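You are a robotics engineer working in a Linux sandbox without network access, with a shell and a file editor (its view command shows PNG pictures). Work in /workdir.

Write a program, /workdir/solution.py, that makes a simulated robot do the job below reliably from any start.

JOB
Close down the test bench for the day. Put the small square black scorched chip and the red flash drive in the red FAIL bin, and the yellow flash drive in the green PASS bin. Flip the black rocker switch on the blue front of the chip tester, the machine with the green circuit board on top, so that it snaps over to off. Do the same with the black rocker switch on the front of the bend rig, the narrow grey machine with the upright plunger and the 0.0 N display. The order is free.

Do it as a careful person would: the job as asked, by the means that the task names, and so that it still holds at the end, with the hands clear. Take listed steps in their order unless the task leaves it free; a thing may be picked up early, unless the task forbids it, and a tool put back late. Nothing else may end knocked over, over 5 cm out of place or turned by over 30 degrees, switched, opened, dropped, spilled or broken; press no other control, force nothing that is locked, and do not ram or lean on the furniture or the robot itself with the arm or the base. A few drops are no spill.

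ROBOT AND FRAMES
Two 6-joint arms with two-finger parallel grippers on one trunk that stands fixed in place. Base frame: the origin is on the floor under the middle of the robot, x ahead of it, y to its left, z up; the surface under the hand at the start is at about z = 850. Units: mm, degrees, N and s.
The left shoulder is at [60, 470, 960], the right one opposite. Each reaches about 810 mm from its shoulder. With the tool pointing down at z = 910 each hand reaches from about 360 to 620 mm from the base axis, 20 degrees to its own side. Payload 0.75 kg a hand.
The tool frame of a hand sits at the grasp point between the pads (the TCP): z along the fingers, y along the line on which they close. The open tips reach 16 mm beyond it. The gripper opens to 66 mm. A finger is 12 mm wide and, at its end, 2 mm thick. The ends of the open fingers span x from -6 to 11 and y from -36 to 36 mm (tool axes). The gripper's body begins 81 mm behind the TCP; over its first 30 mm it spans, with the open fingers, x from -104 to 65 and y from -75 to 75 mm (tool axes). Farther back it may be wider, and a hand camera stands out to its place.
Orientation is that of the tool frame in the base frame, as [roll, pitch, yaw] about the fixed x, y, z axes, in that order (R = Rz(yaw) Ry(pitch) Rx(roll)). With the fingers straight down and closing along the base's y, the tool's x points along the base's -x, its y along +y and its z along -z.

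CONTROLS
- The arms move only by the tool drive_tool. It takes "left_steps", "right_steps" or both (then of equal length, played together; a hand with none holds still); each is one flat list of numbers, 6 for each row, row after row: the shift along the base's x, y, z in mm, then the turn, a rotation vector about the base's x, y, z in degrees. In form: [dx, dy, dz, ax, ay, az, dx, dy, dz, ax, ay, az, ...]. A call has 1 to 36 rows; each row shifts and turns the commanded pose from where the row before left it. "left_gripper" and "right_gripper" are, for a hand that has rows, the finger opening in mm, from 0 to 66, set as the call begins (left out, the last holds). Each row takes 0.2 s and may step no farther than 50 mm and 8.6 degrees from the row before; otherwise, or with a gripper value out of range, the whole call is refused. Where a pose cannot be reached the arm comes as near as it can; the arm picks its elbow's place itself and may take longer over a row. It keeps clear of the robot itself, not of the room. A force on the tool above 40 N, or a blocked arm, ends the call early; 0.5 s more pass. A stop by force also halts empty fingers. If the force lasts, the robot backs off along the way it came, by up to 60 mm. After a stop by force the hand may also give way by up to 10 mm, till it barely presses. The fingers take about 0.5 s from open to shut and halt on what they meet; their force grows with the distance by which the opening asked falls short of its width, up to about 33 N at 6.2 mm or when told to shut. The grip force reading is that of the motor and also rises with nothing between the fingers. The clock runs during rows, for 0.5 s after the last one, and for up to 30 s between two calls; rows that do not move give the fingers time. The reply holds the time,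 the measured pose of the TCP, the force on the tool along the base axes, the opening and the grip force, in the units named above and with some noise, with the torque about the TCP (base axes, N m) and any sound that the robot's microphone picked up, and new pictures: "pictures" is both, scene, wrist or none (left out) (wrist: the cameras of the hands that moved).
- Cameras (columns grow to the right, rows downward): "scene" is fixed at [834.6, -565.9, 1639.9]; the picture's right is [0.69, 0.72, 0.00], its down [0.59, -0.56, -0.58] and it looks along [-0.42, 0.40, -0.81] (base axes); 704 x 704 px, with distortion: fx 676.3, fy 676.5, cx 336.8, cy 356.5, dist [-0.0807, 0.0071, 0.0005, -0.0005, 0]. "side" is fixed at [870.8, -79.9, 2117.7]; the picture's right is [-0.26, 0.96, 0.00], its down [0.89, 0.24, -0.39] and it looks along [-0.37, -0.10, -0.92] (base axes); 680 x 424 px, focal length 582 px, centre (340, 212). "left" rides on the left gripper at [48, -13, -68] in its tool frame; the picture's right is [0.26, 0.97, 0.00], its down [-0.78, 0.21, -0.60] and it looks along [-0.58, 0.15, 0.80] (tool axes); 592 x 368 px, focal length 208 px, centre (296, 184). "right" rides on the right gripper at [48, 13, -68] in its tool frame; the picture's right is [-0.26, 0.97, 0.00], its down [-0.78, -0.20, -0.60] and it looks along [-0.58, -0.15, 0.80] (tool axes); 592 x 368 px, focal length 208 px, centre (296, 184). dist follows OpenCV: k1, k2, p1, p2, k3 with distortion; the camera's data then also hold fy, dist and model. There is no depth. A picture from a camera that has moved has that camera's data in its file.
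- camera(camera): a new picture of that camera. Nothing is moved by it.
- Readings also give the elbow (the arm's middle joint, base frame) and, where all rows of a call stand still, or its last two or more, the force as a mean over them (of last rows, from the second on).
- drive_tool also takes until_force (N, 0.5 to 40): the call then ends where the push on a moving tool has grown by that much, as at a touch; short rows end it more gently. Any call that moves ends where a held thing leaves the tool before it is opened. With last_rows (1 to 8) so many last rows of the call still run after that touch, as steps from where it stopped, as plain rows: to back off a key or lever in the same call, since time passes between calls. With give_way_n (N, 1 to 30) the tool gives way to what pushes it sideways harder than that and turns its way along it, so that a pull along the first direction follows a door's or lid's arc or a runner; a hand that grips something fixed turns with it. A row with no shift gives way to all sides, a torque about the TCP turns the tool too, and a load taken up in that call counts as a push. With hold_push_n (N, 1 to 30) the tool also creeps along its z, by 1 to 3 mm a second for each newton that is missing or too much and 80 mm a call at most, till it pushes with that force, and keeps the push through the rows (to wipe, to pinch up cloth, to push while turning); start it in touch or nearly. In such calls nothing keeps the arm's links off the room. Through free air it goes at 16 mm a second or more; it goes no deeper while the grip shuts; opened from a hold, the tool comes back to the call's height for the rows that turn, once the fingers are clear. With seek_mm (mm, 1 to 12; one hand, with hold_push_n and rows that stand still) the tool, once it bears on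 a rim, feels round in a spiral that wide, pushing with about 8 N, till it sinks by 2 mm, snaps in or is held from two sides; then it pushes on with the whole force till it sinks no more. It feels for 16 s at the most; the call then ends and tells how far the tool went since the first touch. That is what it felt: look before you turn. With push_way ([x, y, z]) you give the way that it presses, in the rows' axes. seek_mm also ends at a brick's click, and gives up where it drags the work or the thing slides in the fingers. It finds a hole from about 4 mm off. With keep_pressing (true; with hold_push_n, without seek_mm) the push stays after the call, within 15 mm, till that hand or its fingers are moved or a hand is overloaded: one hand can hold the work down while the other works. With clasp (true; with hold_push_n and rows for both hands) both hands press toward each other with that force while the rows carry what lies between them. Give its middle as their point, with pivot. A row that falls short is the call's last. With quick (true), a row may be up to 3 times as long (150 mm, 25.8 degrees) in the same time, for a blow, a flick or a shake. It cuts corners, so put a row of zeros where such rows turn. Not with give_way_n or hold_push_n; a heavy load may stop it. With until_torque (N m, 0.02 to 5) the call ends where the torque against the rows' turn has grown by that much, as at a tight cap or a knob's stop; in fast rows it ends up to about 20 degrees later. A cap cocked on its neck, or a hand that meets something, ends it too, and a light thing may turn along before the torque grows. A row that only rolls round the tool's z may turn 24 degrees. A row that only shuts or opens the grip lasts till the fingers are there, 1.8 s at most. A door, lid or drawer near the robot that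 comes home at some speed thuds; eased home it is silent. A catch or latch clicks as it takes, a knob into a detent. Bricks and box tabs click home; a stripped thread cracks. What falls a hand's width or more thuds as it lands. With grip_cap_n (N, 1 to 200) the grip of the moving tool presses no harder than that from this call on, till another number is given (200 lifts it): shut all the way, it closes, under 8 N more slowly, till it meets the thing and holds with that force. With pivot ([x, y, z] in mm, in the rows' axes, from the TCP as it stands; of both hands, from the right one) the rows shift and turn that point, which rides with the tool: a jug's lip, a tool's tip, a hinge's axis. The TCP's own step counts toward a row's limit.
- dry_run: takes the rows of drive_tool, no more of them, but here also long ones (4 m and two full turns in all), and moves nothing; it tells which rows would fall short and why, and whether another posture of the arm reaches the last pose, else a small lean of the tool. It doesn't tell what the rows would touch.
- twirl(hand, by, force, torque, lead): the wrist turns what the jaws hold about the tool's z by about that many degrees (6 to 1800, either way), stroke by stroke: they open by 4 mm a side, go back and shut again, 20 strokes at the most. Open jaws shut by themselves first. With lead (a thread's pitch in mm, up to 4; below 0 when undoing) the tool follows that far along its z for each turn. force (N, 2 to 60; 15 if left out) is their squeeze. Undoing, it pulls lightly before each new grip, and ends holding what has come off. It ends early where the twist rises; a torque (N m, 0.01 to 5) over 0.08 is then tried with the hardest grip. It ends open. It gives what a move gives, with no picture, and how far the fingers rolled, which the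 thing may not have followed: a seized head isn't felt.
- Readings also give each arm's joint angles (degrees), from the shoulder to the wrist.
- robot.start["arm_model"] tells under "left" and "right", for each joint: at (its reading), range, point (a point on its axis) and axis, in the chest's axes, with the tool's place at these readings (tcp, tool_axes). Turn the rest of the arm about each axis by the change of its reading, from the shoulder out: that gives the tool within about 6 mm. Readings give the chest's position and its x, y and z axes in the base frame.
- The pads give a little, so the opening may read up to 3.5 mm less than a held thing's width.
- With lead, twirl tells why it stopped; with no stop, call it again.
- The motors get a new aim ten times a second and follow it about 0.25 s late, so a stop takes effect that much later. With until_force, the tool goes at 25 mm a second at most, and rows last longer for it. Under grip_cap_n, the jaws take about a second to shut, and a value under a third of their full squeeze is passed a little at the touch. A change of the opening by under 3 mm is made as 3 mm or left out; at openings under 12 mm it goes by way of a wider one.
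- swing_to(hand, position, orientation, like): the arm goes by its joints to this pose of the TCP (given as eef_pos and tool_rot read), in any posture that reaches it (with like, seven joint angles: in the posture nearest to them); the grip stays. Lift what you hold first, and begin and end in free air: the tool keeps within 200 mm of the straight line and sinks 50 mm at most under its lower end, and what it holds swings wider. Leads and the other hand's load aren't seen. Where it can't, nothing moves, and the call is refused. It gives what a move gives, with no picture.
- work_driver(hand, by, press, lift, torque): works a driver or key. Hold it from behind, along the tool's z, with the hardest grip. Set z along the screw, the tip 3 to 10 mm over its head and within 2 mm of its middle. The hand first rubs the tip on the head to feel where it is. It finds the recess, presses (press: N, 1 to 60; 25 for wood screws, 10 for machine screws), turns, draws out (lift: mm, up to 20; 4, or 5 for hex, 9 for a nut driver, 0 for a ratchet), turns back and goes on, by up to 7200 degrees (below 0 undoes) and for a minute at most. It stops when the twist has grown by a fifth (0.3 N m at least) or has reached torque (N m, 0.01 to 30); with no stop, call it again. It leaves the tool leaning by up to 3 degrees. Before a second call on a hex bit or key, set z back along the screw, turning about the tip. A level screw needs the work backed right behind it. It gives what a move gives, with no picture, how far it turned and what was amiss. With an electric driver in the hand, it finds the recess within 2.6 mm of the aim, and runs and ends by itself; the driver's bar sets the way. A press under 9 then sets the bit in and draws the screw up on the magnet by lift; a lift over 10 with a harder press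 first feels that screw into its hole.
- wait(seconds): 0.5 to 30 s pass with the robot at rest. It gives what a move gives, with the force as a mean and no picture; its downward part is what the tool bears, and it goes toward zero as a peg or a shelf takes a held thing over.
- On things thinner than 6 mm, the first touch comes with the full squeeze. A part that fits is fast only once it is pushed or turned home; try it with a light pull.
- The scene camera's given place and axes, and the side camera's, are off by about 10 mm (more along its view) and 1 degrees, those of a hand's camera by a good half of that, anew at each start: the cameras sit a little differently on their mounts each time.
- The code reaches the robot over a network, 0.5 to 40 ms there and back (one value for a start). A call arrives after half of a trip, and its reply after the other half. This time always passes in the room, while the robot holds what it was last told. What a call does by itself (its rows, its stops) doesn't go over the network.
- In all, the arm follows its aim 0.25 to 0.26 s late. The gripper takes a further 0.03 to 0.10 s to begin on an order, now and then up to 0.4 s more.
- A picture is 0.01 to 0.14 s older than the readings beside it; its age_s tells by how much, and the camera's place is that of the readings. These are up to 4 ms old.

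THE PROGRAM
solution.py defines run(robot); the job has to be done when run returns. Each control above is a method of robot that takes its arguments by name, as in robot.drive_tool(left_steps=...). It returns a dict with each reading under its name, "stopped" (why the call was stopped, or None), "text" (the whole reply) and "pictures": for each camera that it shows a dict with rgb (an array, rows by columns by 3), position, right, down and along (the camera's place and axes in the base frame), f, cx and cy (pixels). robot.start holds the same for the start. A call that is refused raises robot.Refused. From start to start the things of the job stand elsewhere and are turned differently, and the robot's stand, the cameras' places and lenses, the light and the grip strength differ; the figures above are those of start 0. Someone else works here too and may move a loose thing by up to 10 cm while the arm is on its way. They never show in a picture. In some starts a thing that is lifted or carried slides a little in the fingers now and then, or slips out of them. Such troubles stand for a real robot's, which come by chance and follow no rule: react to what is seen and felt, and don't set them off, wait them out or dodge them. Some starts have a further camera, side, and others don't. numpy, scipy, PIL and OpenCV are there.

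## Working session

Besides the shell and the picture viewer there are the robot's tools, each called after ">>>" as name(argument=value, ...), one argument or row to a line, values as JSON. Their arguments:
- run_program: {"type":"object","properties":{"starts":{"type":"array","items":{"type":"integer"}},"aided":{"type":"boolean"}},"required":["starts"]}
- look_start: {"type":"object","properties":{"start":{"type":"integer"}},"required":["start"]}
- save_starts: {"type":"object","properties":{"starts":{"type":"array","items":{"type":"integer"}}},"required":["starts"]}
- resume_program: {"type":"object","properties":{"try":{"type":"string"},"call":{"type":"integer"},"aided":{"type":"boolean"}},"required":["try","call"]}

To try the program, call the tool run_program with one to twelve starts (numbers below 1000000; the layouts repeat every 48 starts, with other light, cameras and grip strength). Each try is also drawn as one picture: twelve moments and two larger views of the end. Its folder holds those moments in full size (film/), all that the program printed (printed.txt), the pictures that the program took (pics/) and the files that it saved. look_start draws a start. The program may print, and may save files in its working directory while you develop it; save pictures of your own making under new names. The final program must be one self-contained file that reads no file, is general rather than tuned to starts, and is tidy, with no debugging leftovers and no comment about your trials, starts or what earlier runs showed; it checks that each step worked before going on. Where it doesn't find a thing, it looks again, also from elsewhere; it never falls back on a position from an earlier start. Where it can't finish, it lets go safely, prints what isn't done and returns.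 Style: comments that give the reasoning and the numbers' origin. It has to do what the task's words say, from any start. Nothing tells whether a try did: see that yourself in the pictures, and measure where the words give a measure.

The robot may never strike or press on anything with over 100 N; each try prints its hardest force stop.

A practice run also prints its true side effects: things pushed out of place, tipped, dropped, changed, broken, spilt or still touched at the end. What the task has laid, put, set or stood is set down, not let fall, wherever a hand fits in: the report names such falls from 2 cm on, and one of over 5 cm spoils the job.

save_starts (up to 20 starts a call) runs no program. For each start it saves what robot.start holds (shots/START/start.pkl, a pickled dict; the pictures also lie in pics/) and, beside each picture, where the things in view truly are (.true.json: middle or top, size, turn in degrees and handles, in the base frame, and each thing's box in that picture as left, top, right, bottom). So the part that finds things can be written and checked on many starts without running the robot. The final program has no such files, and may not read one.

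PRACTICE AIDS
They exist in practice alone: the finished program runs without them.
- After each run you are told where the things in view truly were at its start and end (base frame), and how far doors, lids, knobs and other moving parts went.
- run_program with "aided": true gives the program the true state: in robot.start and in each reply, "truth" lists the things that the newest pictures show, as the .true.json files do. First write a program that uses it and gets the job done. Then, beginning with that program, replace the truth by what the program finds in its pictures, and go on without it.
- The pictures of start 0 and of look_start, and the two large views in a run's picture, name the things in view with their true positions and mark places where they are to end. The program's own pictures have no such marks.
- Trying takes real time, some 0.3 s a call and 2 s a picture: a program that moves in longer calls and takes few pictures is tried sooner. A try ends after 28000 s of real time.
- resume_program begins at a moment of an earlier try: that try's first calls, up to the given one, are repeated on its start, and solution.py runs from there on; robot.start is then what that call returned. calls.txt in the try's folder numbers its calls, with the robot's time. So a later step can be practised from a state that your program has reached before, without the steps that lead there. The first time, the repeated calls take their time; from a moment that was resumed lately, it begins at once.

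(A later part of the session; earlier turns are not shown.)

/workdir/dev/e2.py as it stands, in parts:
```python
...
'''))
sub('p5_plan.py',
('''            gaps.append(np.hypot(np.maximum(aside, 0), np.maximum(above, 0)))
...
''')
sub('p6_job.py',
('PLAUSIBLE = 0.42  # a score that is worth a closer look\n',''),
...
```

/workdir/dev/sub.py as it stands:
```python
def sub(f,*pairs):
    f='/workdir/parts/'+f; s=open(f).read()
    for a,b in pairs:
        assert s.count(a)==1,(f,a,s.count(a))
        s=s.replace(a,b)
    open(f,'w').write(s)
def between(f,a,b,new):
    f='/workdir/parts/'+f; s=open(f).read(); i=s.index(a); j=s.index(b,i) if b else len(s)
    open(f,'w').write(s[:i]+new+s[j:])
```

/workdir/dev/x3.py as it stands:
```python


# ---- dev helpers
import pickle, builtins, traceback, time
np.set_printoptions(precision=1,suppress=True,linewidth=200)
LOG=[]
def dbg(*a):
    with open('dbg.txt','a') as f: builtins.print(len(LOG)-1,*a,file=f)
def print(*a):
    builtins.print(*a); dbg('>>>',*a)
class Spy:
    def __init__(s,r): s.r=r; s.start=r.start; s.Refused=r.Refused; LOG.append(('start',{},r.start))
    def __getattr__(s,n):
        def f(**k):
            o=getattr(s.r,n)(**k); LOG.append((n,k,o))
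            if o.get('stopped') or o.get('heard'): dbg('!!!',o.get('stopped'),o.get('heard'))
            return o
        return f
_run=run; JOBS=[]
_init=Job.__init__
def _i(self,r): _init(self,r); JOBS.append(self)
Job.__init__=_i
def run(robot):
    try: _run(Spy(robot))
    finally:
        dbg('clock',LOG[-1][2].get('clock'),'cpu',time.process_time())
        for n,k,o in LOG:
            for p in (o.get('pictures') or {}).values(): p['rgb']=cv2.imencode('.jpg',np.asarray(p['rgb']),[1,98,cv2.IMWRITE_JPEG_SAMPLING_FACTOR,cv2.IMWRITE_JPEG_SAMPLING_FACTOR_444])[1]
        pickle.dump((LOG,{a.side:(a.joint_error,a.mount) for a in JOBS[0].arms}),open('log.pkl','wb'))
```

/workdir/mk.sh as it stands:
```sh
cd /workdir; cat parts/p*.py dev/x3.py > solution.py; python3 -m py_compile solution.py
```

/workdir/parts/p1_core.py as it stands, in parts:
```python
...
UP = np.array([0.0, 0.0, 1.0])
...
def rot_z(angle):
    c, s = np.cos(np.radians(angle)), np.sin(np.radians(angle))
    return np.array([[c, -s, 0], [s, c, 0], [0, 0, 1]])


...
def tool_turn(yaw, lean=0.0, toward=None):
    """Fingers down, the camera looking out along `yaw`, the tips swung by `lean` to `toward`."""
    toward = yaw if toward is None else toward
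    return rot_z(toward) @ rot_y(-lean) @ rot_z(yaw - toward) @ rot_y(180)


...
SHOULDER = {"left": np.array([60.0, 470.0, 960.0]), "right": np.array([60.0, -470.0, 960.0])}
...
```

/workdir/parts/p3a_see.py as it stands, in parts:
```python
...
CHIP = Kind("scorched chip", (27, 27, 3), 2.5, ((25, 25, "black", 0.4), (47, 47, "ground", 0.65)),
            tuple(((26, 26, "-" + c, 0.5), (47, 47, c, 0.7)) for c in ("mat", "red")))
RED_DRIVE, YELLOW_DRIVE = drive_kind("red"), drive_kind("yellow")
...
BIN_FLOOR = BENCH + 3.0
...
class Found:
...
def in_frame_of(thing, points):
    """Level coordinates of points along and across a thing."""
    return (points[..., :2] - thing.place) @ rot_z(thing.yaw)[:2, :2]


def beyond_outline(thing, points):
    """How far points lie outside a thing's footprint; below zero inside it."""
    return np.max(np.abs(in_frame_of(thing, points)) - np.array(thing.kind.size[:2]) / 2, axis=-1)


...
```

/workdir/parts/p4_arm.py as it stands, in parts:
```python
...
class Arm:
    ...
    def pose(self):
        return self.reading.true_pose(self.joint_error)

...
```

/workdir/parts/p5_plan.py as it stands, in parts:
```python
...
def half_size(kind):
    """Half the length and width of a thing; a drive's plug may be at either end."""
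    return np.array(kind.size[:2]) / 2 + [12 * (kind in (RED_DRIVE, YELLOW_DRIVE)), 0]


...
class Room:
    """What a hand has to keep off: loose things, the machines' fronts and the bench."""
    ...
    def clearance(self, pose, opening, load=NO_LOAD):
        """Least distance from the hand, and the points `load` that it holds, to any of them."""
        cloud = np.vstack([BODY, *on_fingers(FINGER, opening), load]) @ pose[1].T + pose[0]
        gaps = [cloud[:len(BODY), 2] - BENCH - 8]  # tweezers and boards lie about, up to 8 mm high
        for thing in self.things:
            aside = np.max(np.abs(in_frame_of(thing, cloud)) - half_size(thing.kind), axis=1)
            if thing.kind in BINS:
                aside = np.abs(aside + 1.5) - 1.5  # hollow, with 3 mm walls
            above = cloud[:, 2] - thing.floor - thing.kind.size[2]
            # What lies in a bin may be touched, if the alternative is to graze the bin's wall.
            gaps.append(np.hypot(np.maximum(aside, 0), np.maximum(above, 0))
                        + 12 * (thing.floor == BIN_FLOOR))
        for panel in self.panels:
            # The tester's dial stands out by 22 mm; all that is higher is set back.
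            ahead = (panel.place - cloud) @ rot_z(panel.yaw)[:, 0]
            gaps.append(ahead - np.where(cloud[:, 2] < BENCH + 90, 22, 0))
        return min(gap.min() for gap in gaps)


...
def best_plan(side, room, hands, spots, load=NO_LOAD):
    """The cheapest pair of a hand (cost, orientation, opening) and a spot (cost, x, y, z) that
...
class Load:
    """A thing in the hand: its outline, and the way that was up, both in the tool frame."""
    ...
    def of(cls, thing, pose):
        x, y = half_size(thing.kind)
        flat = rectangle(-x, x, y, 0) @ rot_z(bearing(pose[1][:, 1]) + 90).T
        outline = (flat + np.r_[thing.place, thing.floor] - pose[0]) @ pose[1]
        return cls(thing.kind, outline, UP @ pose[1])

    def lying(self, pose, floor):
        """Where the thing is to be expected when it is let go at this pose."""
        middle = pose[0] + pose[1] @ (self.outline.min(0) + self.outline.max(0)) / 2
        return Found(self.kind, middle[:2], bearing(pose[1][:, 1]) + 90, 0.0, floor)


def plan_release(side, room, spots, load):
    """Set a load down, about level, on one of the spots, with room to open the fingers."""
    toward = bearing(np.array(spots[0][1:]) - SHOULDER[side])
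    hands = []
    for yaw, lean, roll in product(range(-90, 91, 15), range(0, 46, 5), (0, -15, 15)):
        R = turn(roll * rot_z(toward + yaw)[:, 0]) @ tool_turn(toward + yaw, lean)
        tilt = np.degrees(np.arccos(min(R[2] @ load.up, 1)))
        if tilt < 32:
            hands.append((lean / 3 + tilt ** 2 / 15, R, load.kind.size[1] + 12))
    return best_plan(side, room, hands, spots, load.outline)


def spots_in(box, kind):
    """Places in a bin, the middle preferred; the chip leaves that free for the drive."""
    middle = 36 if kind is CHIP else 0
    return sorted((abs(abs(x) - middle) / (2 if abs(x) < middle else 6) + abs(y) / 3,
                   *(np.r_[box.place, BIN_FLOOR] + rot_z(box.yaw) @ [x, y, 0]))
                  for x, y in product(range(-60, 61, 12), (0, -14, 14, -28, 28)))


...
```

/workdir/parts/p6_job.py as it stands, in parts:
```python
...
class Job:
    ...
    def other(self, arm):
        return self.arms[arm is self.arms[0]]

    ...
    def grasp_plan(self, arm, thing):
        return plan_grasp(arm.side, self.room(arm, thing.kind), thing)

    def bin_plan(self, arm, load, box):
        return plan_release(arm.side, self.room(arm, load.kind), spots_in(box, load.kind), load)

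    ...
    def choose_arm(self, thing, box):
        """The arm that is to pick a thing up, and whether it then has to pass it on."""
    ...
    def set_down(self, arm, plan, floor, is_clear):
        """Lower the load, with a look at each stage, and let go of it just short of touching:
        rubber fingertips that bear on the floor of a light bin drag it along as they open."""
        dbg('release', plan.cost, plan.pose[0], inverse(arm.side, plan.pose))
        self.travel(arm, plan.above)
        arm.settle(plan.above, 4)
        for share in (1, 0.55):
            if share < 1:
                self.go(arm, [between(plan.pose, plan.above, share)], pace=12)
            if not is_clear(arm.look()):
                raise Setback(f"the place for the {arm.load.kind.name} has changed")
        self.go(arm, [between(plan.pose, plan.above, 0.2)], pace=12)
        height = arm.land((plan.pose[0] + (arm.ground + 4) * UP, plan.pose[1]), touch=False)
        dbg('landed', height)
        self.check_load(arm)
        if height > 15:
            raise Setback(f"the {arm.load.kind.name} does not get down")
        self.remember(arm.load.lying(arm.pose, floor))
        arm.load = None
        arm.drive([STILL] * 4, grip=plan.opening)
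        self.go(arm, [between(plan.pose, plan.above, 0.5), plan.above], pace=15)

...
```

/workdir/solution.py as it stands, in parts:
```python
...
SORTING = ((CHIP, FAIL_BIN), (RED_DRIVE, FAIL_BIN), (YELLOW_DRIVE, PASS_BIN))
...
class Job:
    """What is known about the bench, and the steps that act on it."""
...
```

```bash
cd /workdir/dev && cat > t_seq.py <<'E'
from t_plan import *
import sys
class Rb: start=pickle.load(open('../shots/0/start.pkl','rb'))
def job_for(s):
    W,P=WS[s]; J=Job(Rb); J.known=dict(W)
    for a in J.arms: a.panels={i:p for i,p in enumerate(P)}
    return J
def one(s):
    J=job_for(s); out=f'{s:2d} '; t=time.time()
    for k,b in SORTING:
        if k not in J.known: out+=' ? |'; continue
        arm,relay=J.choose_arm(J.known[k],J.known[b]); arm.calibrated=True
        g=J.grasp_plan(arm,J.known[k])
        if not g: out+=' NOGRASP |'; continue
        out+=f'{arm.side[0].upper()}{g.cost:.0f}'; load=Load.of(J.known[k],g.pose)
        if relay:
            arm=J.other(arm); arm.calibrated=True; out+='~'
            load=Load.of(Found(k,np.zeros(2),0,1),(np.array([0,0,866.]),tool_turn(0,10)))
        p=J.bin_plan(arm,load,J.known[b])
        if not p: out+=' NOBIN |'; continue
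        gap=p.gap(Room([J.known[b]],[]),load.outline); tilt=np.degrees(np.arccos(min(1,p.pose[1][2]@load.up)))
        J.known[k]=load.lying(p.pose,BIN_FLOOR); x,y=in_frame_of(J.known[b],J.known[k].place)
        out+=f'>{p.cost:.0f} ({x:.0f},{y:.0f}) g{gap:.0f} t{tilt:.0f}'
        if k is RED_DRIVE: out+=f' sep{beyond_outline(J.known[k],J.known[CHIP].place):.0f}'
        out+=' | '
    return out+f'{time.time()-t:.0f}s'
if __name__=='__main__':
    cv2.setNumThreads(1)
    print('\n'.join(Pool(2).map(one,eval(sys.argv[1]))))
E
OMP_NUM_THREADS=1 python3 t_seq.py "range(40)"
```

```text
 0 R2>20 (0,-1) g25 t5 | R7>24 (0,0) g16 t0 sep-9 | R4>20 (-1,1) g15 t5 | 4s
 1 R10>25 (-12,-1) g18 t5 | R7>29 (0,-0) g16 t0 sep1 | R5>15 (-0,1) g15 t5 | 5s
 2 L1>23 (0,0) g23 t0 | L5>28 (0,0) g15 t0 sep-10 | L2>10 (0,0) g17 t0 | 5s
 3 L29~>23 (-0,-1) g18 t5 | R28>35 (1,1) g14 t15 sep-9 | L1>9 (0,0) g16 t0 | 7s
 4 L20>34 (-0,-0) g16 t5 | L1>41 (1,4) g13 t15 sep-9 | L2>19 (1,-1) g15 t5 | 10s
 5 L65>30 (12,-14) g18 t10 | L5>28 (0,0) g12 t0 sep-5 | L43>30 (2,2) g18 t20 | 8s
 6 R60>24 (12,1) g18 t5 | R0>26 (0,0) g15 t0 sep1 | R4>50 (1,4) g13 t15 | 6s
 7 R3>25 (0,-1) g24 t5 | R7>28 (0,0) g14 t0 sep-9 | R3>63 (0,1) g13 t16 | 6s
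 8 R6>24 (12,0) g17 t0 | R3>26 (0,0) g14 t0 sep1 | R7>81 (1,4) g13 t21 | 6s
 9 L3>23 (-0,0) g20 t0 | L2>28 (-0,0) g13 t0 sep-9 | L2>8 (0,0) g17 t0 | 5s
10 L2>19 (-0,-0) g25 t0 | L1>24 (0,0) g16 t0 sep-9 | L32>33 (4,0) g17 t20 | 4s
11 R3>19 (12,-1) g18 t5 | R6>24 (0,-0) g16 t0 sep3 | R10>35 (12,1) g15 t16 | 5s
12 R4>23 (0,-0) g22 t0 | R1>28 (0,0) g14 t0 sep-9 | R6>12 (-0,0) g16 t0 | 4s
13 L2>22 (-0,0) g23 t0 | L4>27 (-0,0) g15 t0 sep-10 | L2>12 (0,0) g17 t0 | 4s
14 L3>22 (0,-0) g23 t0 | L3>26 (-0,0) g14 t0 sep-9 | L1>12 (0,0) g16 t0 | 5s
15 R9>26 (12,1) g18 t5 | R2>29 (-0,0) g15 t0 sep1 | R4>31 (12,-0) g17 t15 | 6s
16 R41>29 (12,14) g17 t5 | R4>25 (-0,0) g16 t0 sep-3 | R17>33 (14,2) g16 t15 | 7s
17 R5>27 (12,-0) g17 t0 | R24>28 (-25,-2) g15 t9 sep20 | R1>10 (0,0) g16 t0 | 5s
18 R4>24 (0,0) g19 t0 | R2>29 (0,0) g12 t0 sep-10 | R2>10 (0,0) g16 t0 | 5s
19 R7>22 (0,-1) g21 t5 | R5>24 (0,0) g16 t0 sep-9 | R1>41 (11,2) g12 t10 | 5s
20 L1>19 (-0,-0) g23 t0 | L5>24 (-0,-0) g16 t0 sep-10 | L3>8 (-0,-0) g17 t0 | 4s
21 R22>24 (0,-1) g24 t5 | R7>26 (-0,-0) g14 t0 sep-9 | R1>99 (-1,4) g12 t25 | 5s
22 L104~>27 (-0,1) g24 t5 | L2>84 (-1,4) g13 t21 sep-9 | L7>18 (-12,-1) g16 t5 | 6s
23 R17>26 (12,-1) g18 t10 | R3>24 (0,0) g13 t0 sep2 | R3>5 (0,0) g17 t0 | 4s
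24 R34>55 (-12,-0) g12 t10 | R7>28 (0,0) g16 t0 sep2 | R83~>21 (12,1) g16 t5 | 6s
25 L3>24 (0,-0) g23 t0 | L15>31 (10,-2) g16 t15 sep0 | L3>8 (0,0) g16 t0 | 6s
26 L2>20 (-0,-0) g23 t0 | L0>25 (0,0) g16 t0 sep-9 | L6>11 (0,-0) g17 t0 | 4s
27 R1>23 (0,0) g23 t0 | R2>28 (0,0) g15 t0 sep-10 | R3>19 (12,1) g15 t5 | 5s
28 R3>19 (0,0) g18 t0 | R5>24 (0,0) g16 t0 sep-10 | R4>142 (-23,-3) g8 t30 | 4s
29 L1>20 (0,0) g23 t0 | L3>25 (0,0) g16 t0 sep-10 | L4>10 (0,0) g17 t0 | 3s
30 R8>28 (-0,-1) g22 t5 | R7>26 (-0,-0) g16 t0 sep-9 | R16~>44 (-0,-2) g13 t15 | 7s
31 L27>74 (24,-0) g9 t15 | L2>65 (-0,3) g14 t18 sep15 | L2>14 (0,-1) g15 t5 | 8s
32 R7>22 (-12,0) g17 t0 | R6>28 (1,1) g15 t5 sep1 | R5>53 (-11,4) g13 t15 | 6s
33 R16>25 (0,-1) g21 t5 | R3>28 (0,0) g13 t0 sep-9 | R17>83 (-12,14) g7 t16 | 6s
34 R3>19 (12,1) g18 t5 | R6>24 (0,0) g17 t0 sep3 | R0>14 (0,1) g15 t5 | 4s
35 L0>19 (0,0) g18 t0 | L11>29 (-10,-3) g15 t15 sep0 | L7>7 (0,0) g17 t0 | 3s
36 L1>24 (-0,0) g23 t0 | L6>29 (-0,0) g16 t0 sep-10 | L0>9 (0,0) g16 t0 | 6s
37 R2>25 (-0,1) g20 t5 | R6>29 (0,0) g12 t0 sep-9 | R6>12 (-12,-0) g17 t0 | 6s
38 R51>48 (-24,-0) g13 t15 | R31>37 (0,-1) g13 t15 sep14 | L5>11 (0,0) g16 t0 | 6s
39 L1>18 (0,0) g24 t0 | L7>24 (0,0) g16 t0 sep-9 | L7>9 (0,0) g16 t0 | 4s
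```

```bash
cd /workdir/dev && cat > e3.py <<'E'
from sub import *
sub('p5_plan.py',
("(2 if abs(x) < middle else 6)","(1 if abs(x) < middle else 6)"),
("12 * (thing.floor == BIN_FLOOR)","10 * (thing.floor == BIN_FLOOR)"),
("load.kind.size[1] + 12))","load.kind.size[1] + 8))"),
('''    """Set a load down, about level, on one of the spots, with room to open the fingers."""
''','''    """Set a load down, about level, on one of the spots, with room to open the fingers.

    It is let go 3 mm short: rubber fingertips that bear on a light bin drag it as they open.
    """
'''),
("    return best_plan(side, room, hands, spots, load.outline)","    return best_plan(side, room, hands, np.add(spots, [0, 0, 0, 3]), load.outline)"))
sub('p6_job.py',
('''        """Lower the load, with a look at each stage, and let go of it just short of touching:
        rubber fingertips that bear on the floor of a light bin drag it along as they open."""''','''        """Lower the load, with a look at each stage, and let go of it."""'''),
("(arm.ground + 4) * UP","arm.ground * UP"))
E
python3 e3.py; OMP_NUM_THREADS=1 python3 t_seq.py "range(40)" | awk -F'|' '{print $1 "|" $2 "|" ($3 ~ /[0-9][0-9][0-9]|>[6-9][0-9]|NO|~/ ? $3 : "")}'
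```

```text
 0 R2>25 (-36,-0) g16 t15 | R7>8 (12,-0) g16 t0 sep38 |
 1 R10>33 (-36,1) g17 t16 | R7>14 (0,0) g16 t0 sep27 |
 2 L1>31 (12,0) g18 t0 | L5>24 (-25,-1) g15 t5 sep24 |
 3 L29~>28 (-36,-1) g16 t16 | R28>29 (13,1) g16 t15 sep29 |
 4 L20>28 (36,-0) g17 t16 | L1>40 (-12,4) g14 t15 sep39 |
 5 L65>33 (36,0) g17 t18 | L5>17 (-12,0) g15 t0 sep32 |
 6 R60>29 (-36,1) g17 t16 | R0>12 (12,0) g16 t0 sep35 |
 7 R3>31 (12,-1) g19 t5 | R7>24 (-25,1) g15 t5 sep23 |
 8 R6>29 (-36,0) g16 t15 | R3>11 (12,0) g16 t0 sep34 | R7>80 (1,4) g13 t21 
 9 L3>30 (-36,0) g16 t15 | L2>13 (12,-0) g17 t0 sep38 |
10 L2>23 (36,-0) g16 t15 | L1>9 (-12,0) g17 t0 sep38 |
11 R3>26 (12,1) g19 t5 | R6>21 (-24,-1) g15 t5 sep26 |
12 R4>31 (24,-0) g19 t15 | R1>17 (-12,-0) g16 t0 sep26 |
13 L2>29 (12,0) g18 t0 | L4>28 (-25,1) g15 t5 sep24 |
14 L3>29 (12,0) g18 t0 | L3>23 (-25,-1) g15 t5 sep23 |
15 R9>32 (36,-0) g17 t15 | R2>15 (-0,0) g16 t0 sep26 |
16 R41>31 (36,-0) g16 t16 | R4>11 (-12,-0) g16 t0 sep38 |
17 R5>31 (-39,0) g12 t10 | R24>9 (22,-0) g18 t9 sep38 |
18 R4>29 (36,-0) g16 t15 | R2>14 (-12,0) g17 t0 sep38 |
19 R7>27 (36,-0) g17 t15 | R5>10 (-12,-0) g16 t0 sep38 |
20 L1>27 (-12,-0) g17 t0 | L5>20 (24,1) g15 t5 sep26 |
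21 R22>29 (13,-1) g18 t5 | R7>25 (-24,1) g15 t5 sep26 | R1>98 (-1,4) g12 t25 
22 L104~>30 (-36,1) g16 t16 | L2~>13 (12,-0) g18 t10 sep30 |
23 R17>27 (36,-0) g17 t16 | R3>10 (-12,0) g16 t0 sep39 |
24 R34>50 (24,-0) g15 t15 | R7>19 (-12,-0) g16 t0 sep25 | R83~>17 (24,-0) g17 t10 
25 L3>31 (-12,0) g18 t0 | L15>18 (-3,0) g18 t15 sep-8 |
26 L2>27 (12,0) g18 t0 | L0>23 (-24,-1) g15 t5 sep25 |
27 R1>30 (12,-0) g18 t0 | R2>24 (-25,-1) g15 t5 sep24 |
28 R3>22 (36,0) g16 t15 | R5>10 (-12,0) g16 t0 sep38 | R4>133 (-22,-3) g9 t30 
29 L1>28 (-24,0) g19 t15 | L3>15 (12,0) g16 t0 sep26 |
30 R8>31 (36,-1) g16 t16 | R7>12 (0,0) g16 t0 sep27 | R16~>35 (-0,-1) g16 t16 
31 L27>56 (-36,-0) g8 t10 | L2>57 (0,-0) g15 t15 sep27 |
32 R7>31 (36,0) g16 t15 | R6>14 (1,1) g15 t5 sep22 |
33 R16>31 (12,-1) g18 t5 | R3>24 (-25,1) g15 t5 sep22 | R17>72 (-12,0) g6 t5 
34 R3>26 (-12,-1) g19 t5 | R6>22 (24,1) g14 t5 sep26 |
35 L0>22 (36,0) g16 t15 | L11>21 (4,0) g18 t15 sep9 |
36 L1>31 (-12,0) g18 t0 | L6>26 (24,-1) g15 t5 sep26 |
37 R2>30 (35,0) g11 t5 | R6>13 (-12,-0) g17 t0 sep37 |
38 R51>45 (-24,-0) g15 t15 | R31>31 (-1,-1) g16 t15 sep10 |
39 L1>24 (-12,0) g18 t0 | L7>20 (24,-1) g15 t5 sep26 |
```

```bash
cd /workdir && sh mk.sh && cd dev && cat > t_cov.py <<'E'
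from t_seq import *
def corners(t): return np.array([[x,y] for x in(-1,-.5,0,.5,1) for y in(-1,0,1)])*(half_size(t.kind)-[6*(t.kind is not CHIP),0])@rot_z(t.yaw)[:2,:2].T+t.place
def one(s):
    rng=np.random.default_rng(s); out=[]
    for k,b in SORTING*2:
        J=job_for(s)
        while 1:
            t=replace(J.known[k],place=J.known[k].place+rng.uniform(40,100)*rot_z(rng.uniform(0,360))[:2,0],yaw=J.known[k].yaw+rng.uniform(-10,10))
            gaps={o.kind.name:beyond_outline(o,corners(t)).min() for o in J.known.values() if o.kind is not k}
            if min(gaps.values())>4: break
        J.known[k]=t; g=[J.grasp_plan(a,t) for a in J.arms]; g=[x.cost for x in g if x]
        out.append((s,k.name[0],min(g) if g else None,round(min(gaps.values())),min(gaps,key=gaps.get)[:4],round(min(np.hypot(*(t.place-S[:2])) for S in SHOULDER.values())),round(min((p.place[:2]-t.place)@rot_z(p.yaw)[:2,0] for p in WS[s][1]))))
    return out
if __name__=='__main__':
    R=sum(Pool(2).map(one,range(40)),[]); print(len(R),sum(r[2] is None for r in R))
    print([r[:2]+r[3:] for r in R if r[2] is None])
    print('ok near bins',sorted(r[3] for r in R if r[2] is not None and r[4] in('FAIL','PASS'))[:25])
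E
OMP_NUM_THREADS=1 python3 t_cov.py
```

```text
240 4
[(5, 's', 15, 'FAIL', 616, 222), (11, 'r', 15, 'yell', 387, 331), (14, 'y', 11, 'FAIL', 445, 295), (22, 's', 21, 'PASS', 658, 123)]
ok near bins [5, 8, 11, 12, 12, 15, 15, 20, 21, 21, 23, 25, 25, 26, 27, 28, 28, 29, 31, 32, 33, 33, 33, 33, 34]
```

>>> run_program(
  starts=[0,5,8,21,28,33],
)

```text
start 0: the program ran to its end; ended at 278 s after 183 calls; force stops 2, the hardest at 55 N; side effects: none; picture: runs/011_start0/film.png
truly, at the start (base frame, mm): chip tester power switch middle [739.0, -152.0, 888.0], turned to 7.0 degrees (shut -7.0, open 7.0); bend rig power switch middle [755.0, -385.0, 883.0], turned to 7.0 degrees (shut -7.0, open 7.0); flash drive middle [282.0, -280.0, 855.0], turned 124.0 degrees; fail bin middle [398.0, -372.0, 875.0], turned -160.0 degrees; flash drive middle [476.0, -247.0, 855.0], turned -8.0 degrees; pass bin middle [323.0, 10.0, 875.0], turned 142.0 degrees; scorched chip middle [562.0, -230.0, 852.0], turned -172.0 degrees; flash module middle [555.0, -495.0, 851.0], turned -81.0 degrees; test board middle [565.0, -349.0, 852.0], turned -83.0 degrees; flash module middle [609.0, -486.0, 851.0], turned -92.0 degrees; memory card middle [567.0, -594.0, 852.0], turned -76.0 degrees; test bench drives drawer middle [372.0, -155.0, 667.0], slid to 0.0 (shut 0.0, open 380.0); test board middle [670.0, -347.0, 852.0], turned -90.0 degrees; memory module middle [681.0, -506.0, 852.0], turned -84.0 degrees; bend rig zero button middle [754.0, -343.0, 894.0], slid to -0.0 (shut 0.0, open 2.0); cleanroom wiper middle [611.0, -720.0, 853.0], its own corners [[551.0, -673.0, 851.0], [550.0, -679.0, 851.0], [555.0, -680.0, 852.0], [561.0, -676.0, 854.0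]], 30% lying open
truly, at the end (base frame, mm): chip tester power switch middle [739.0, -152.0, 888.0], turned to -7.0 degrees (shut -7.0, open 7.0); bend rig power switch middle [755.0, -385.0, 883.0], turned to -7.0 degrees (shut -7.0, open 7.0); flash drive middle [398.0, -358.0, 858.0], turned 46.0 degrees; fail bin middle [398.0, -372.0, 875.0], turned -160.0 degrees; flash drive middle [330.0, 11.0, 858.0], turned -12.0 degrees; pass bin middle [323.0, 10.0, 875.0], turned 142.0 degrees; scorched chip middle [411.0, -406.0, 855.0], turned -158.0 degrees; flash module middle [555.0, -495.0, 851.0], turned -81.0 degrees; test board middle [565.0, -349.0, 852.0], turned -83.0 degrees; memory card middle [567.0, -594.0, 852.0], turned -76.0 degrees; flash module middle [609.0, -486.0, 851.0], turned -92.0 degrees; memory module middle [681.0, -506.0, 852.0], turned -84.0 degrees; test board middle [670.0, -347.0, 852.0], turned -90.0 degrees; cleanroom wiper middle [611.0, -720.0, 853.0], its own corners [[551.0, -673.0, 851.0], [550.0, -679.0, 851.0], [555.0, -680.0, 852.0], [561.0, -676.0, 854.0]], 30% lying open; log book middle [641.0, 215.0, 874.0], turned -84.0 degrees; log book middle [641.0, 215.0, 858.0], turned -83.0 degrees
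truly, parts that move: chip tester power switch turns from -7 (shut) to 7 (open) degrees: 7 at the start, -7 to 7 on the way, -7 at the end; bend rig power switch turns from -7 (shut) to 7 (open) degrees: 7 at the start, -7 to 7 on the way, -7 at the end; test bench drives drawer slides from 0 (shut) to 380 (open) mm: 0 at the start, 0 to 0 on the way, 0 at the end; bend rig zero button slides from 0 (shut) to 2 (open) mm: -0 at the start, -0 to -0 on the way, -0 at the end; bend rig ram slides from 0 (shut) to 20 (open) mm: -0 at the start, -0 to -0 on the way, -0 at the end; chip tester start button slides from 0 (shut) to 2 (open) mm: -0 at the start, -0 to -0 on the way, -0 at the end; chip tester test dial turns from -30 (shut) to 30 (open) degrees: -30 at the start, -30 to -30 on the way, -30 at the end; test bench modules drawer slides from 0 (shut) to 380 (open) mm: 0 at the start, 0 to 0 on the way, 0 at the end
Setback: the fingers missed the red flash drive.
Setback: the red flash drive has moved.
The bench is closed down.

start 5: the program ran to its end; ended at 274 s after 176 calls; force stops 0; side effects: chip d was dropped, not set down; scorched chip was let fall 8 cm into its place; picture: runs/011_start5/film.png
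truly, at the start (base frame, mm): chip tester power switch middle [712.0, 127.0, 888.0], turned to 7.0 degrees (shut -7.0, open 7.0); bend rig power switch middle [719.0, -106.0, 883.0], turned to 7.0 degrees (shut -7.0, open 7.0); flash drive middle [449.0, 129.0, 855.0], turned -6.0 degrees; fail bin middle [378.0, -4.0, 875.0], turned -86.0 degrees; flash drive middle [585.0, 112.0, 855.0], turned 102.0 degrees; pass bin middle [495.0, 293.0, 875.0], turned 4.0 degrees; scorched chip middle [552.0, 48.0, 852.0], turned -127.0 degrees; test board middle [556.0, -75.0, 852.0], turned -85.0 degrees; flash module middle [540.0, -221.0, 851.0], turned -83.0 degrees; flash module middle [595.0, -214.0, 851.0], turned -94.0 degrees; memory card middle [547.0, -320.0, 852.0], turned -78.0 degrees
truly, at the end (base frame, mm): chip tester power switch middle [712.0, 127.0, 888.0], turned to -7.0 degrees (shut -7.0, open 7.0); bend rig power switch middle [719.0, -106.0, 883.0], turned to -7.0 degrees (shut -7.0, open 7.0); flash drive middle [373.0, -11.0, 858.0], turned -54.0 degrees; fail bin middle [378.0, -4.0, 875.0], turned -86.0 degrees; flash drive middle [491.0, 291.0, 858.0], turned -141.0 degrees; pass bin middle [495.0, 293.0, 875.0], turned 4.0 degrees; scorched chip middle [412.0, 20.0, 855.0], turned -156.0 degrees; cleanroom wiper middle [562.0, -435.0, 853.0], its own corners [[504.0, -386.0, 851.0], [502.0, -392.0, 851.0], [507.0, -393.0, 852.0], [514.0, -389.0, 854.0]], 30% lying open; memory card middle [547.0, -320.0, 852.0], turned -78.0 degrees; log book middle [630.0, 498.0, 874.0], turned -87.0 degrees; solid-state drive middle [585.0, -594.0, 855.0], turned 4.0 degrees; log book middle [629.0, 498.0, 858.0], turned -86.0 degrees; flash module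 middle [540.0, -221.0, 851.0], turned -83.0 degrees; solid-state drive middle [588.0, -699.0, 855.0], turned 1.0 degrees; solvent dispenser middle [695.0, -576.0, 894.0], turned -88.0 degrees; desiccator door middle [763.0, -391.0, 1114.0], turned to 0.0 degrees (shut 0.0, open 105.0)
truly, parts that move: chip tester power switch turns from -7 (shut) to 7 (open) degrees: 7 at the start, -7 to 7 on the way, -7 at the end; bend rig power switch turns from -7 (shut) to 7 (open) degrees: 7 at the start, -7 to 7 on the way, -7 at the end; chip tester test dial turns from -30 (shut) to 30 (open) degrees: -30 at the start, -30 to -30 on the way, -30 at the end; chip tester start button slides from 0 (shut) to 2 (open) mm: -0 at the start, -0 to -0 on the way, -0 at the end; test bench drives drawer slides from 0 (shut) to 380 (open) mm: 0 at the start, 0 to 0 on the way, 0 at the end; chip tester socket lid turns from 0 (shut) to 105 (open) degrees: -0 at the start, -0 to -0 on the way, -0 at the end; bend rig zero button slides from 0 (shut) to 2 (open) mm: -0 at the start, -0 to -0 on the way, -0 at the end; bend rig ram slides from 0 (shut) to 20 (open) mm: -0 at the start, -0 to -0 on the way, -0 at the end
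Setback: the scorched chip left the fingers.
The bench is closed down.

start 8: the program ran to its end; ended at 234 s after 155 calls; force stops 1, the hardest at 40 N; side effects: none; picture: runs/011_start8/film.png
truly, at the start (base frame, mm): chip tester power switch middle [727.0, -141.0, 888.0], turned to 7.0 degrees (shut -7.0, open 7.0); bend rig power switch middle [725.0, -374.0, 883.0], turned to 7.0 degrees (shut -7.0, open 7.0); flash drive middle [361.0, -141.0, 855.0], turned 78.0 degrees; fail bin middle [359.0, -426.0, 875.0], turned 63.0 degrees; flash drive middle [505.0, -217.0, 855.0], turned -71.0 degrees; pass bin middle [518.0, 1.0, 875.0], turned -172.0 degrees; scorched chip middle [583.0, -226.0, 852.0], turned 142.0 degrees; flash module middle [542.0, -482.0, 851.0], turned -85.0 degrees; test board middle [563.0, -337.0, 852.0], turned -87.0 degrees; flash module middle [597.0, -477.0, 851.0], turned -96.0 degrees; memory card middle [546.0, -582.0, 852.0], turned -80.0 degrees; test board middle [668.0, -343.0, 852.0], turned -94.0 degrees; memory module middle [667.0, -503.0, 852.0], turned -88.0 degrees; log book middle [658.0, 233.0, 874.0], turned -89.0 degrees; log book middle [657.0, 233.0, 858.0], turned -88.0 degrees; bend rig zero button middle [727.0, -333.0, 894.0], slid to -0.0 (shut 0.0, open 2.0)
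truly, at the end (base frame, mm): chip tester power switch middle [727.0, -141.0, 888.0], turned to -7.0 degrees (shut -7.0, open 7.0); bend rig power switch middle [725.0, -374.0, 883.0], turned to -7.0 degrees (shut -7.0, open 7.0); flash drive middle [356.0, -422.0, 858.0], turned 84.0 degrees; fail bin middle [355.0, -427.0, 875.0], turned 63.0 degrees; flash drive middle [515.0, -1.0, 858.0], turned -166.0 degrees; pass bin middle [518.0, 1.0, 875.0], turned -172.0 degrees; scorched chip middle [389.0, -446.0, 855.0], turned 147.0 degrees; flash module middle [542.0, -482.0, 851.0], turned -85.0 degrees; memory card middle [546.0, -582.0, 852.0], turned -80.0 degrees; flash module middle [597.0, -477.0, 851.0], turned -96.0 degrees; test board middle [563.0, -337.0, 852.0], turned -87.0 degrees; cleanroom wiper middle [556.0, -697.0, 853.0], its own corners [[500.0, -646.0, 851.0], [498.0, -652.0, 851.0], [503.0, -654.0, 852.0], [510.0, -650.0, 854.0]], 30% lying open; memory module middle [667.0, -503.0, 852.0], turned -88.0 degrees; test board middle [668.0, -343.0, 852.0], turned -94.0 degrees; bend rig zero button middle [727.0, -333.0, 894.0], slid to -0.0 (shut 0.0, open 2.0); log book middle [658.0, 233.0, 874.0], turned -89.0 degrees
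truly, parts that move: chip tester power switch turns from -7 (shut) to 7 (open) degrees: 7 at the start, -7 to 7 on the way, -7 at the end; bend rig power switch turns from -7 (shut) to 7 (open) degrees: 7 at the start, -7 to 7 on the way, -7 at the end; bend rig zero button slides from 0 (shut) to 2 (open) mm: -0 at the start, -0 to -0 on the way, -0 at the end; bend rig ram slides from 0 (shut) to 20 (open) mm: -0 at the start, -0 to -0 on the way, -0 at the end; chip tester start button slides from 0 (shut) to 2 (open) mm: -0 at the start, -0 to -0 on the way, -0 at the end; chip tester test dial turns from -30 (shut) to 30 (open) degrees: -30 at the start, -30 to -30 on the way, -30 at the end; desiccator door turns from 0 (shut) to 105 (open) degrees: 0 at the start, 0 to 0 on the way, 0 at the end; chip tester socket lid turns from 0 (shut) to 105 (open) degrees: -0 at the start, -0 to -0 on the way, -0 at the end
The bench is closed down.

start 21: the program ran to its end; ended at 259 s after 164 calls; force stops 0; side effects: none; picture: runs/011_start21/film.png
truly, at the start (base frame, mm): chip tester power switch middle [728.0, -202.0, 888.0], turned to 7.0 degrees (shut -7.0, open 7.0); bend rig power switch middle [708.0, -434.0, 883.0], turned to 7.0 degrees (shut -7.0, open 7.0); flash drive middle [315.0, -263.0, 855.0], turned 134.0 degrees; fail bin middle [340.0, -518.0, 875.0], turned 115.0 degrees; flash drive middle [524.0, -230.0, 855.0], turned -159.0 degrees; pass bin middle [518.0, 21.0, 875.0], turned -107.0 degrees; scorched chip middle [573.0, -258.0, 852.0], turned -38.0 degrees; flash module middle [516.0, -528.0, 851.0], turned -90.0 degrees; test board middle [549.0, -385.0, 852.0], turned -92.0 degrees; flash module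 middle [571.0, -528.0, 851.0], turned -101.0 degrees; memory card middle [513.0, -628.0, 852.0], turned -85.0 degrees; test board middle [653.0, -399.0, 852.0], turned -99.0 degrees; memory module middle [639.0, -558.0, 852.0], turned -93.0 degrees; bend rig zero button middle [714.0, -393.0, 894.0], slid to -0.0 (shut 0.0, open 2.0); cleanroom wiper middle [515.0, -744.0, 853.0], its own corners [[463.0, -689.0, 851.0], [460.0, -694.0, 851.0], [465.0, -696.0, 852.0], [472.0, -693.0, 854.0]], 30% lying open; bend rig ram middle [811.0, -377.0, 1113.0], slid to -0.0 (shut 0.0, open 20.0)
truly, at the end (base frame, mm): chip tester power switch middle [728.0, -202.0, 888.0], turned to -6.9 degrees (shut -7.0, open 7.0); bend rig power switch middle [708.0, -434.0, 883.0], turned to -7.0 degrees (shut -7.0, open 7.0); flash drive middle [334.0, -511.0, 858.0], turned 141.0 degrees; fail bin middle [340.0, -518.0, 875.0], turned 115.0 degrees; flash drive middle [519.0, 20.0, 858.0], turned -96.0 degrees; pass bin middle [518.0, 21.0, 875.0], turned -107.0 degrees; scorched chip middle [376.0, -502.0, 855.0], turned -60.0 degrees; flash module middle [516.0, -528.0, 851.0], turned -90.0 degrees; test board middle [549.0, -385.0, 852.0], turned -92.0 degrees; memory card middle [513.0, -628.0, 852.0], turned -85.0 degrees; flash module middle [571.0, -528.0, 851.0], turned -101.0 degrees; memory module middle [639.0, -558.0, 852.0], turned -93.0 degrees; test board middle [653.0, -399.0, 852.0], turned -99.0 degrees; cleanroom wiper middle [515.0, -744.0, 853.0], its own corners [[463.0, -689.0, 851.0], [460.0, -694.0, 851.0], [465.0, -696.0, 852.0], [472.0, -693.0, 854.0]], 30% lying open; bend rig zero button middle [714.0, -393.0, 894.0], slid to -0.0 (shut 0.0, open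 2.0); desiccator door middle [720.0, -723.0, 1114.0], turned to 0.0 degrees (shut 0.0, open 105.0)
truly, parts that move: chip tester power switch turns from -7 (shut) to 7 (open) degrees: 7 at the start, -6.9 to 7 on the way, -6.9 at the end; bend rig power switch turns from -7 (shut) to 7 (open) degrees: 7 at the start, -7 to 7 on the way, -7 at the end; bend rig zero button slides from 0 (shut) to 2 (open) mm: -0 at the start, -0 to -0 on the way, -0 at the end; bend rig ram slides from 0 (shut) to 20 (open) mm: -0 at the start, -0 to -0 on the way, -0 at the end; desiccator door turns from 0 (shut) to 105 (open) degrees: 0 at the start, 0 to 0 on the way, 0 at the end; chip tester start button slides from 0 (shut) to 2 (open) mm: -0 at the start, -0 to -0 on the way, -0 at the end; chip tester test dial turns from -30 (shut) to 30 (open) degrees: -30 at the start, -30 to -30 on the way, -30 at the end; test bench drives drawer slides from 0 (shut) to 380 (open) mm: 0 at the start, 0 to 0 on the way, 0 at the end
Setback: the red flash drive has moved.
The bench is closed down.

start 28: the program ran to its end; ended at 244 s after 159 calls; force stops 0; side effects: none; picture: runs/011_start28/film.png
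truly, at the start (base frame, mm): chip tester power switch middle [740.0, -184.0, 888.0], turned to 7.0 degrees (shut -7.0, open 7.0); bend rig power switch middle [716.0, -416.0, 883.0], turned to 7.0 degrees (shut -7.0, open 7.0); flash drive middle [393.0, -152.0, 855.0], turned 100.0 degrees; fail bin middle [384.0, -518.0, 875.0], turned -29.0 degrees; flash drive middle [496.0, -215.0, 855.0], turned -96.0 degrees; pass bin middle [573.0, 3.0, 875.0], turned 15.0 degrees; scorched chip middle [563.0, -245.0, 852.0], turned 64.0 degrees; test bench drives drawer middle [377.0, -125.0, 667.0], slid to 0.0 (shut 0.0, open 380.0); flash module middle [530.0, -507.0, 851.0], turned -91.0 degrees; test board middle [565.0, -365.0, 852.0], turned -93.0 degrees; memory card middle [525.0, -607.0, 852.0], turned -86.0 degrees; flash module middle [585.0, -508.0, 851.0], turned -102.0 degrees
truly, at the end (base frame, mm): chip tester power switch middle [740.0, -184.0, 888.0], turned to -7.0 degrees (shut -7.0, open 7.0); bend rig power switch middle [716.0, -416.0, 883.0], turned to -7.0 degrees (shut -7.0, open 7.0); flash drive middle [390.0, -520.0, 858.0], turned -8.0 degrees; fail bin middle [384.0, -518.0, 875.0], turned -29.0 degrees; flash drive middle [578.0, -25.0, 858.0], turned -137.0 degrees; pass bin middle [573.0, 3.0, 875.0], turned 15.0 degrees; scorched chip middle [364.0, -550.0, 855.0], turned -27.0 degrees; flash module middle [530.0, -507.0, 851.0], turned -91.0 degrees; memory card middle [525.0, -607.0, 852.0], turned -86.0 degrees; test board middle [565.0, -365.0, 852.0], turned -93.0 degrees; flash module middle [585.0, -508.0, 851.0], turned -102.0 degrees; cleanroom wiper middle [519.0, -723.0, 853.0], its own corners [[467.0, -667.0,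 851.0], [465.0, -672.0, 851.0], [470.0, -674.0, 852.0], [477.0, -671.0, 854.0]], 30% lying open; memory module middle [653.0, -540.0, 852.0], turned -94.0 degrees; test board middle [669.0, -381.0, 852.0], turned -100.0 degrees; bend rig zero button middle [723.0, -375.0, 894.0], slid to -0.0 (shut 0.0, open 2.0)
truly, parts that move: chip tester power switch turns from -7 (shut) to 7 (open) degrees: 7 at the start, -7 to 7 on the way, -7 at the end; bend rig power switch turns from -7 (shut) to 7 (open) degrees: 7 at the start, -7 to 7 on the way, -7 at the end; test bench drives drawer slides from 0 (shut) to 380 (open) mm: 0 at the start, 0 to 0 on the way, 0 at the end; bend rig zero button slides from 0 (shut) to 2 (open) mm: -0 at the start, -0 to -0 on the way, -0 at the end; desiccator door turns from 0 (shut) to 105 (open) degrees: 0 at the start, 0 to 0 on the way, 0 at the end; bend rig ram slides from 0 (shut) to 20 (open) mm: -0 at the start, -0 to -0 on the way, -0 at the end; chip tester start button slides from 0 (shut) to 2 (open) mm: -0 at the start, -0 to -0 on the way, -0 at the end; chip tester test dial turns from -30 (shut) to 30 (open) degrees: -30 at the start, -30 to -30 on the way, -30 at the end
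The bench is closed down.

start 33: the program ran to its end; ended at 352 s after 216 calls; force stops 2, the hardest at 48 N; side effects: none; picture: runs/011_start33/film.png
truly, at the start (base frame, mm): chip tester power switch middle [788.0, -185.0, 888.0], turned to 7.0 degrees (shut -7.0, open 7.0); bend rig power switch middle [759.0, -417.0, 883.0], turned to 7.0 degrees (shut -7.0, open 7.0); flash drive middle [301.0, -240.0, 855.0], turned 82.0 degrees; fail bin middle [353.0, -491.0, 875.0], turned 102.0 degrees; flash drive middle [589.0, -166.0, 855.0], turned -121.0 degrees; pass bin middle [390.0, 106.0, 875.0], turned -16.0 degrees; scorched chip middle [573.0, -234.0, 852.0], turned -60.0 degrees; test board middle [565.0, -357.0, 852.0], turned -94.0 degrees; flash module middle [528.0, -499.0, 851.0], turned -92.0 degrees; test bench drives drawer middle [427.0, -119.0, 667.0], slid to 0.0 (shut 0.0, open 380.0); flash module middle [583.0, -500.0, 851.0], turned -103.0 degrees; memory card middle [521.0, -599.0, 852.0], turned -87.0 degrees; test board middle [669.0, -375.0, 852.0], turned -101.0 degrees
truly, at the end (base frame, mm): chip tester power switch middle [788.0, -185.0, 888.0], turned to -7.0 degrees (shut -7.0, open 7.0); bend rig power switch middle [759.0, -417.0, 883.0], turned to -7.0 degrees (shut -7.0, open 7.0); flash drive middle [365.0, -492.0, 858.0], turned -79.0 degrees; fail bin middle [353.0, -491.0, 875.0], turned 102.0 degrees; flash drive middle [399.0, 81.0, 858.0], turned -82.0 degrees; pass bin middle [390.0, 106.0, 875.0], turned -16.0 degrees; scorched chip middle [321.0, -497.0, 855.0], turned -171.0 degrees; flash module middle [528.0, -499.0, 851.0], turned -92.0 degrees; memory card middle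 [521.0, -599.0, 852.0], turned -87.0 degrees; flash module middle [583.0, -500.0, 851.0], turned -103.0 degrees; test board middle [565.0, -357.0, 852.0], turned -94.0 degrees; memory module middle [649.0, -534.0, 852.0], turned -95.0 degrees; cleanroom wiper middle [555.0, -719.0, 853.0], its own corners [[505.0, -662.0, 851.0], [503.0, -667.0, 851.0], [507.0, -669.0, 852.0], [514.0, -666.0, 854.0]], 30% lying open; test board middle [669.0, -375.0, 852.0], turned -101.0 degrees
truly, parts that move: chip tester power switch turns from -7 (shut) to 7 (open) degrees: 7 at the start, -7 to 7 on the way, -7 at the end; bend rig power switch turns from -7 (shut) to 7 (open) degrees: 7 at the start, -7 to 7 on the way, -7 at the end; test bench drives drawer slides from 0 (shut) to 380 (open) mm: 0 at the start, 0 to 0 on the way, 0 at the end; bend rig zero button slides from 0 (shut) to 2 (open) mm: -0 at the start, -0 to -0 on the way, -0 at the end; bend rig ram slides from 0 (shut) to 20 (open) mm: -0 at the start, -0 to -0 on the way, -0 at the end; chip tester start button slides from 0 (shut) to 2 (open) mm: -0 at the start, -0 to -0 on the way, -0 at the end; chip tester test dial turns from -30 (shut) to 30 (open) degrees: -30 at the start, -30 to -30 on the way, -30 at the end; chip tester socket lid turns from 0 (shut) to 105 (open) degrees: -0 at the start, -0 to -0 on the way, -0 at the end
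Setback: the red flash drive has moved.
Setback: the fingers missed the red flash drive.
Setback: the fingers missed the red flash drive.
The bench is closed down.
```

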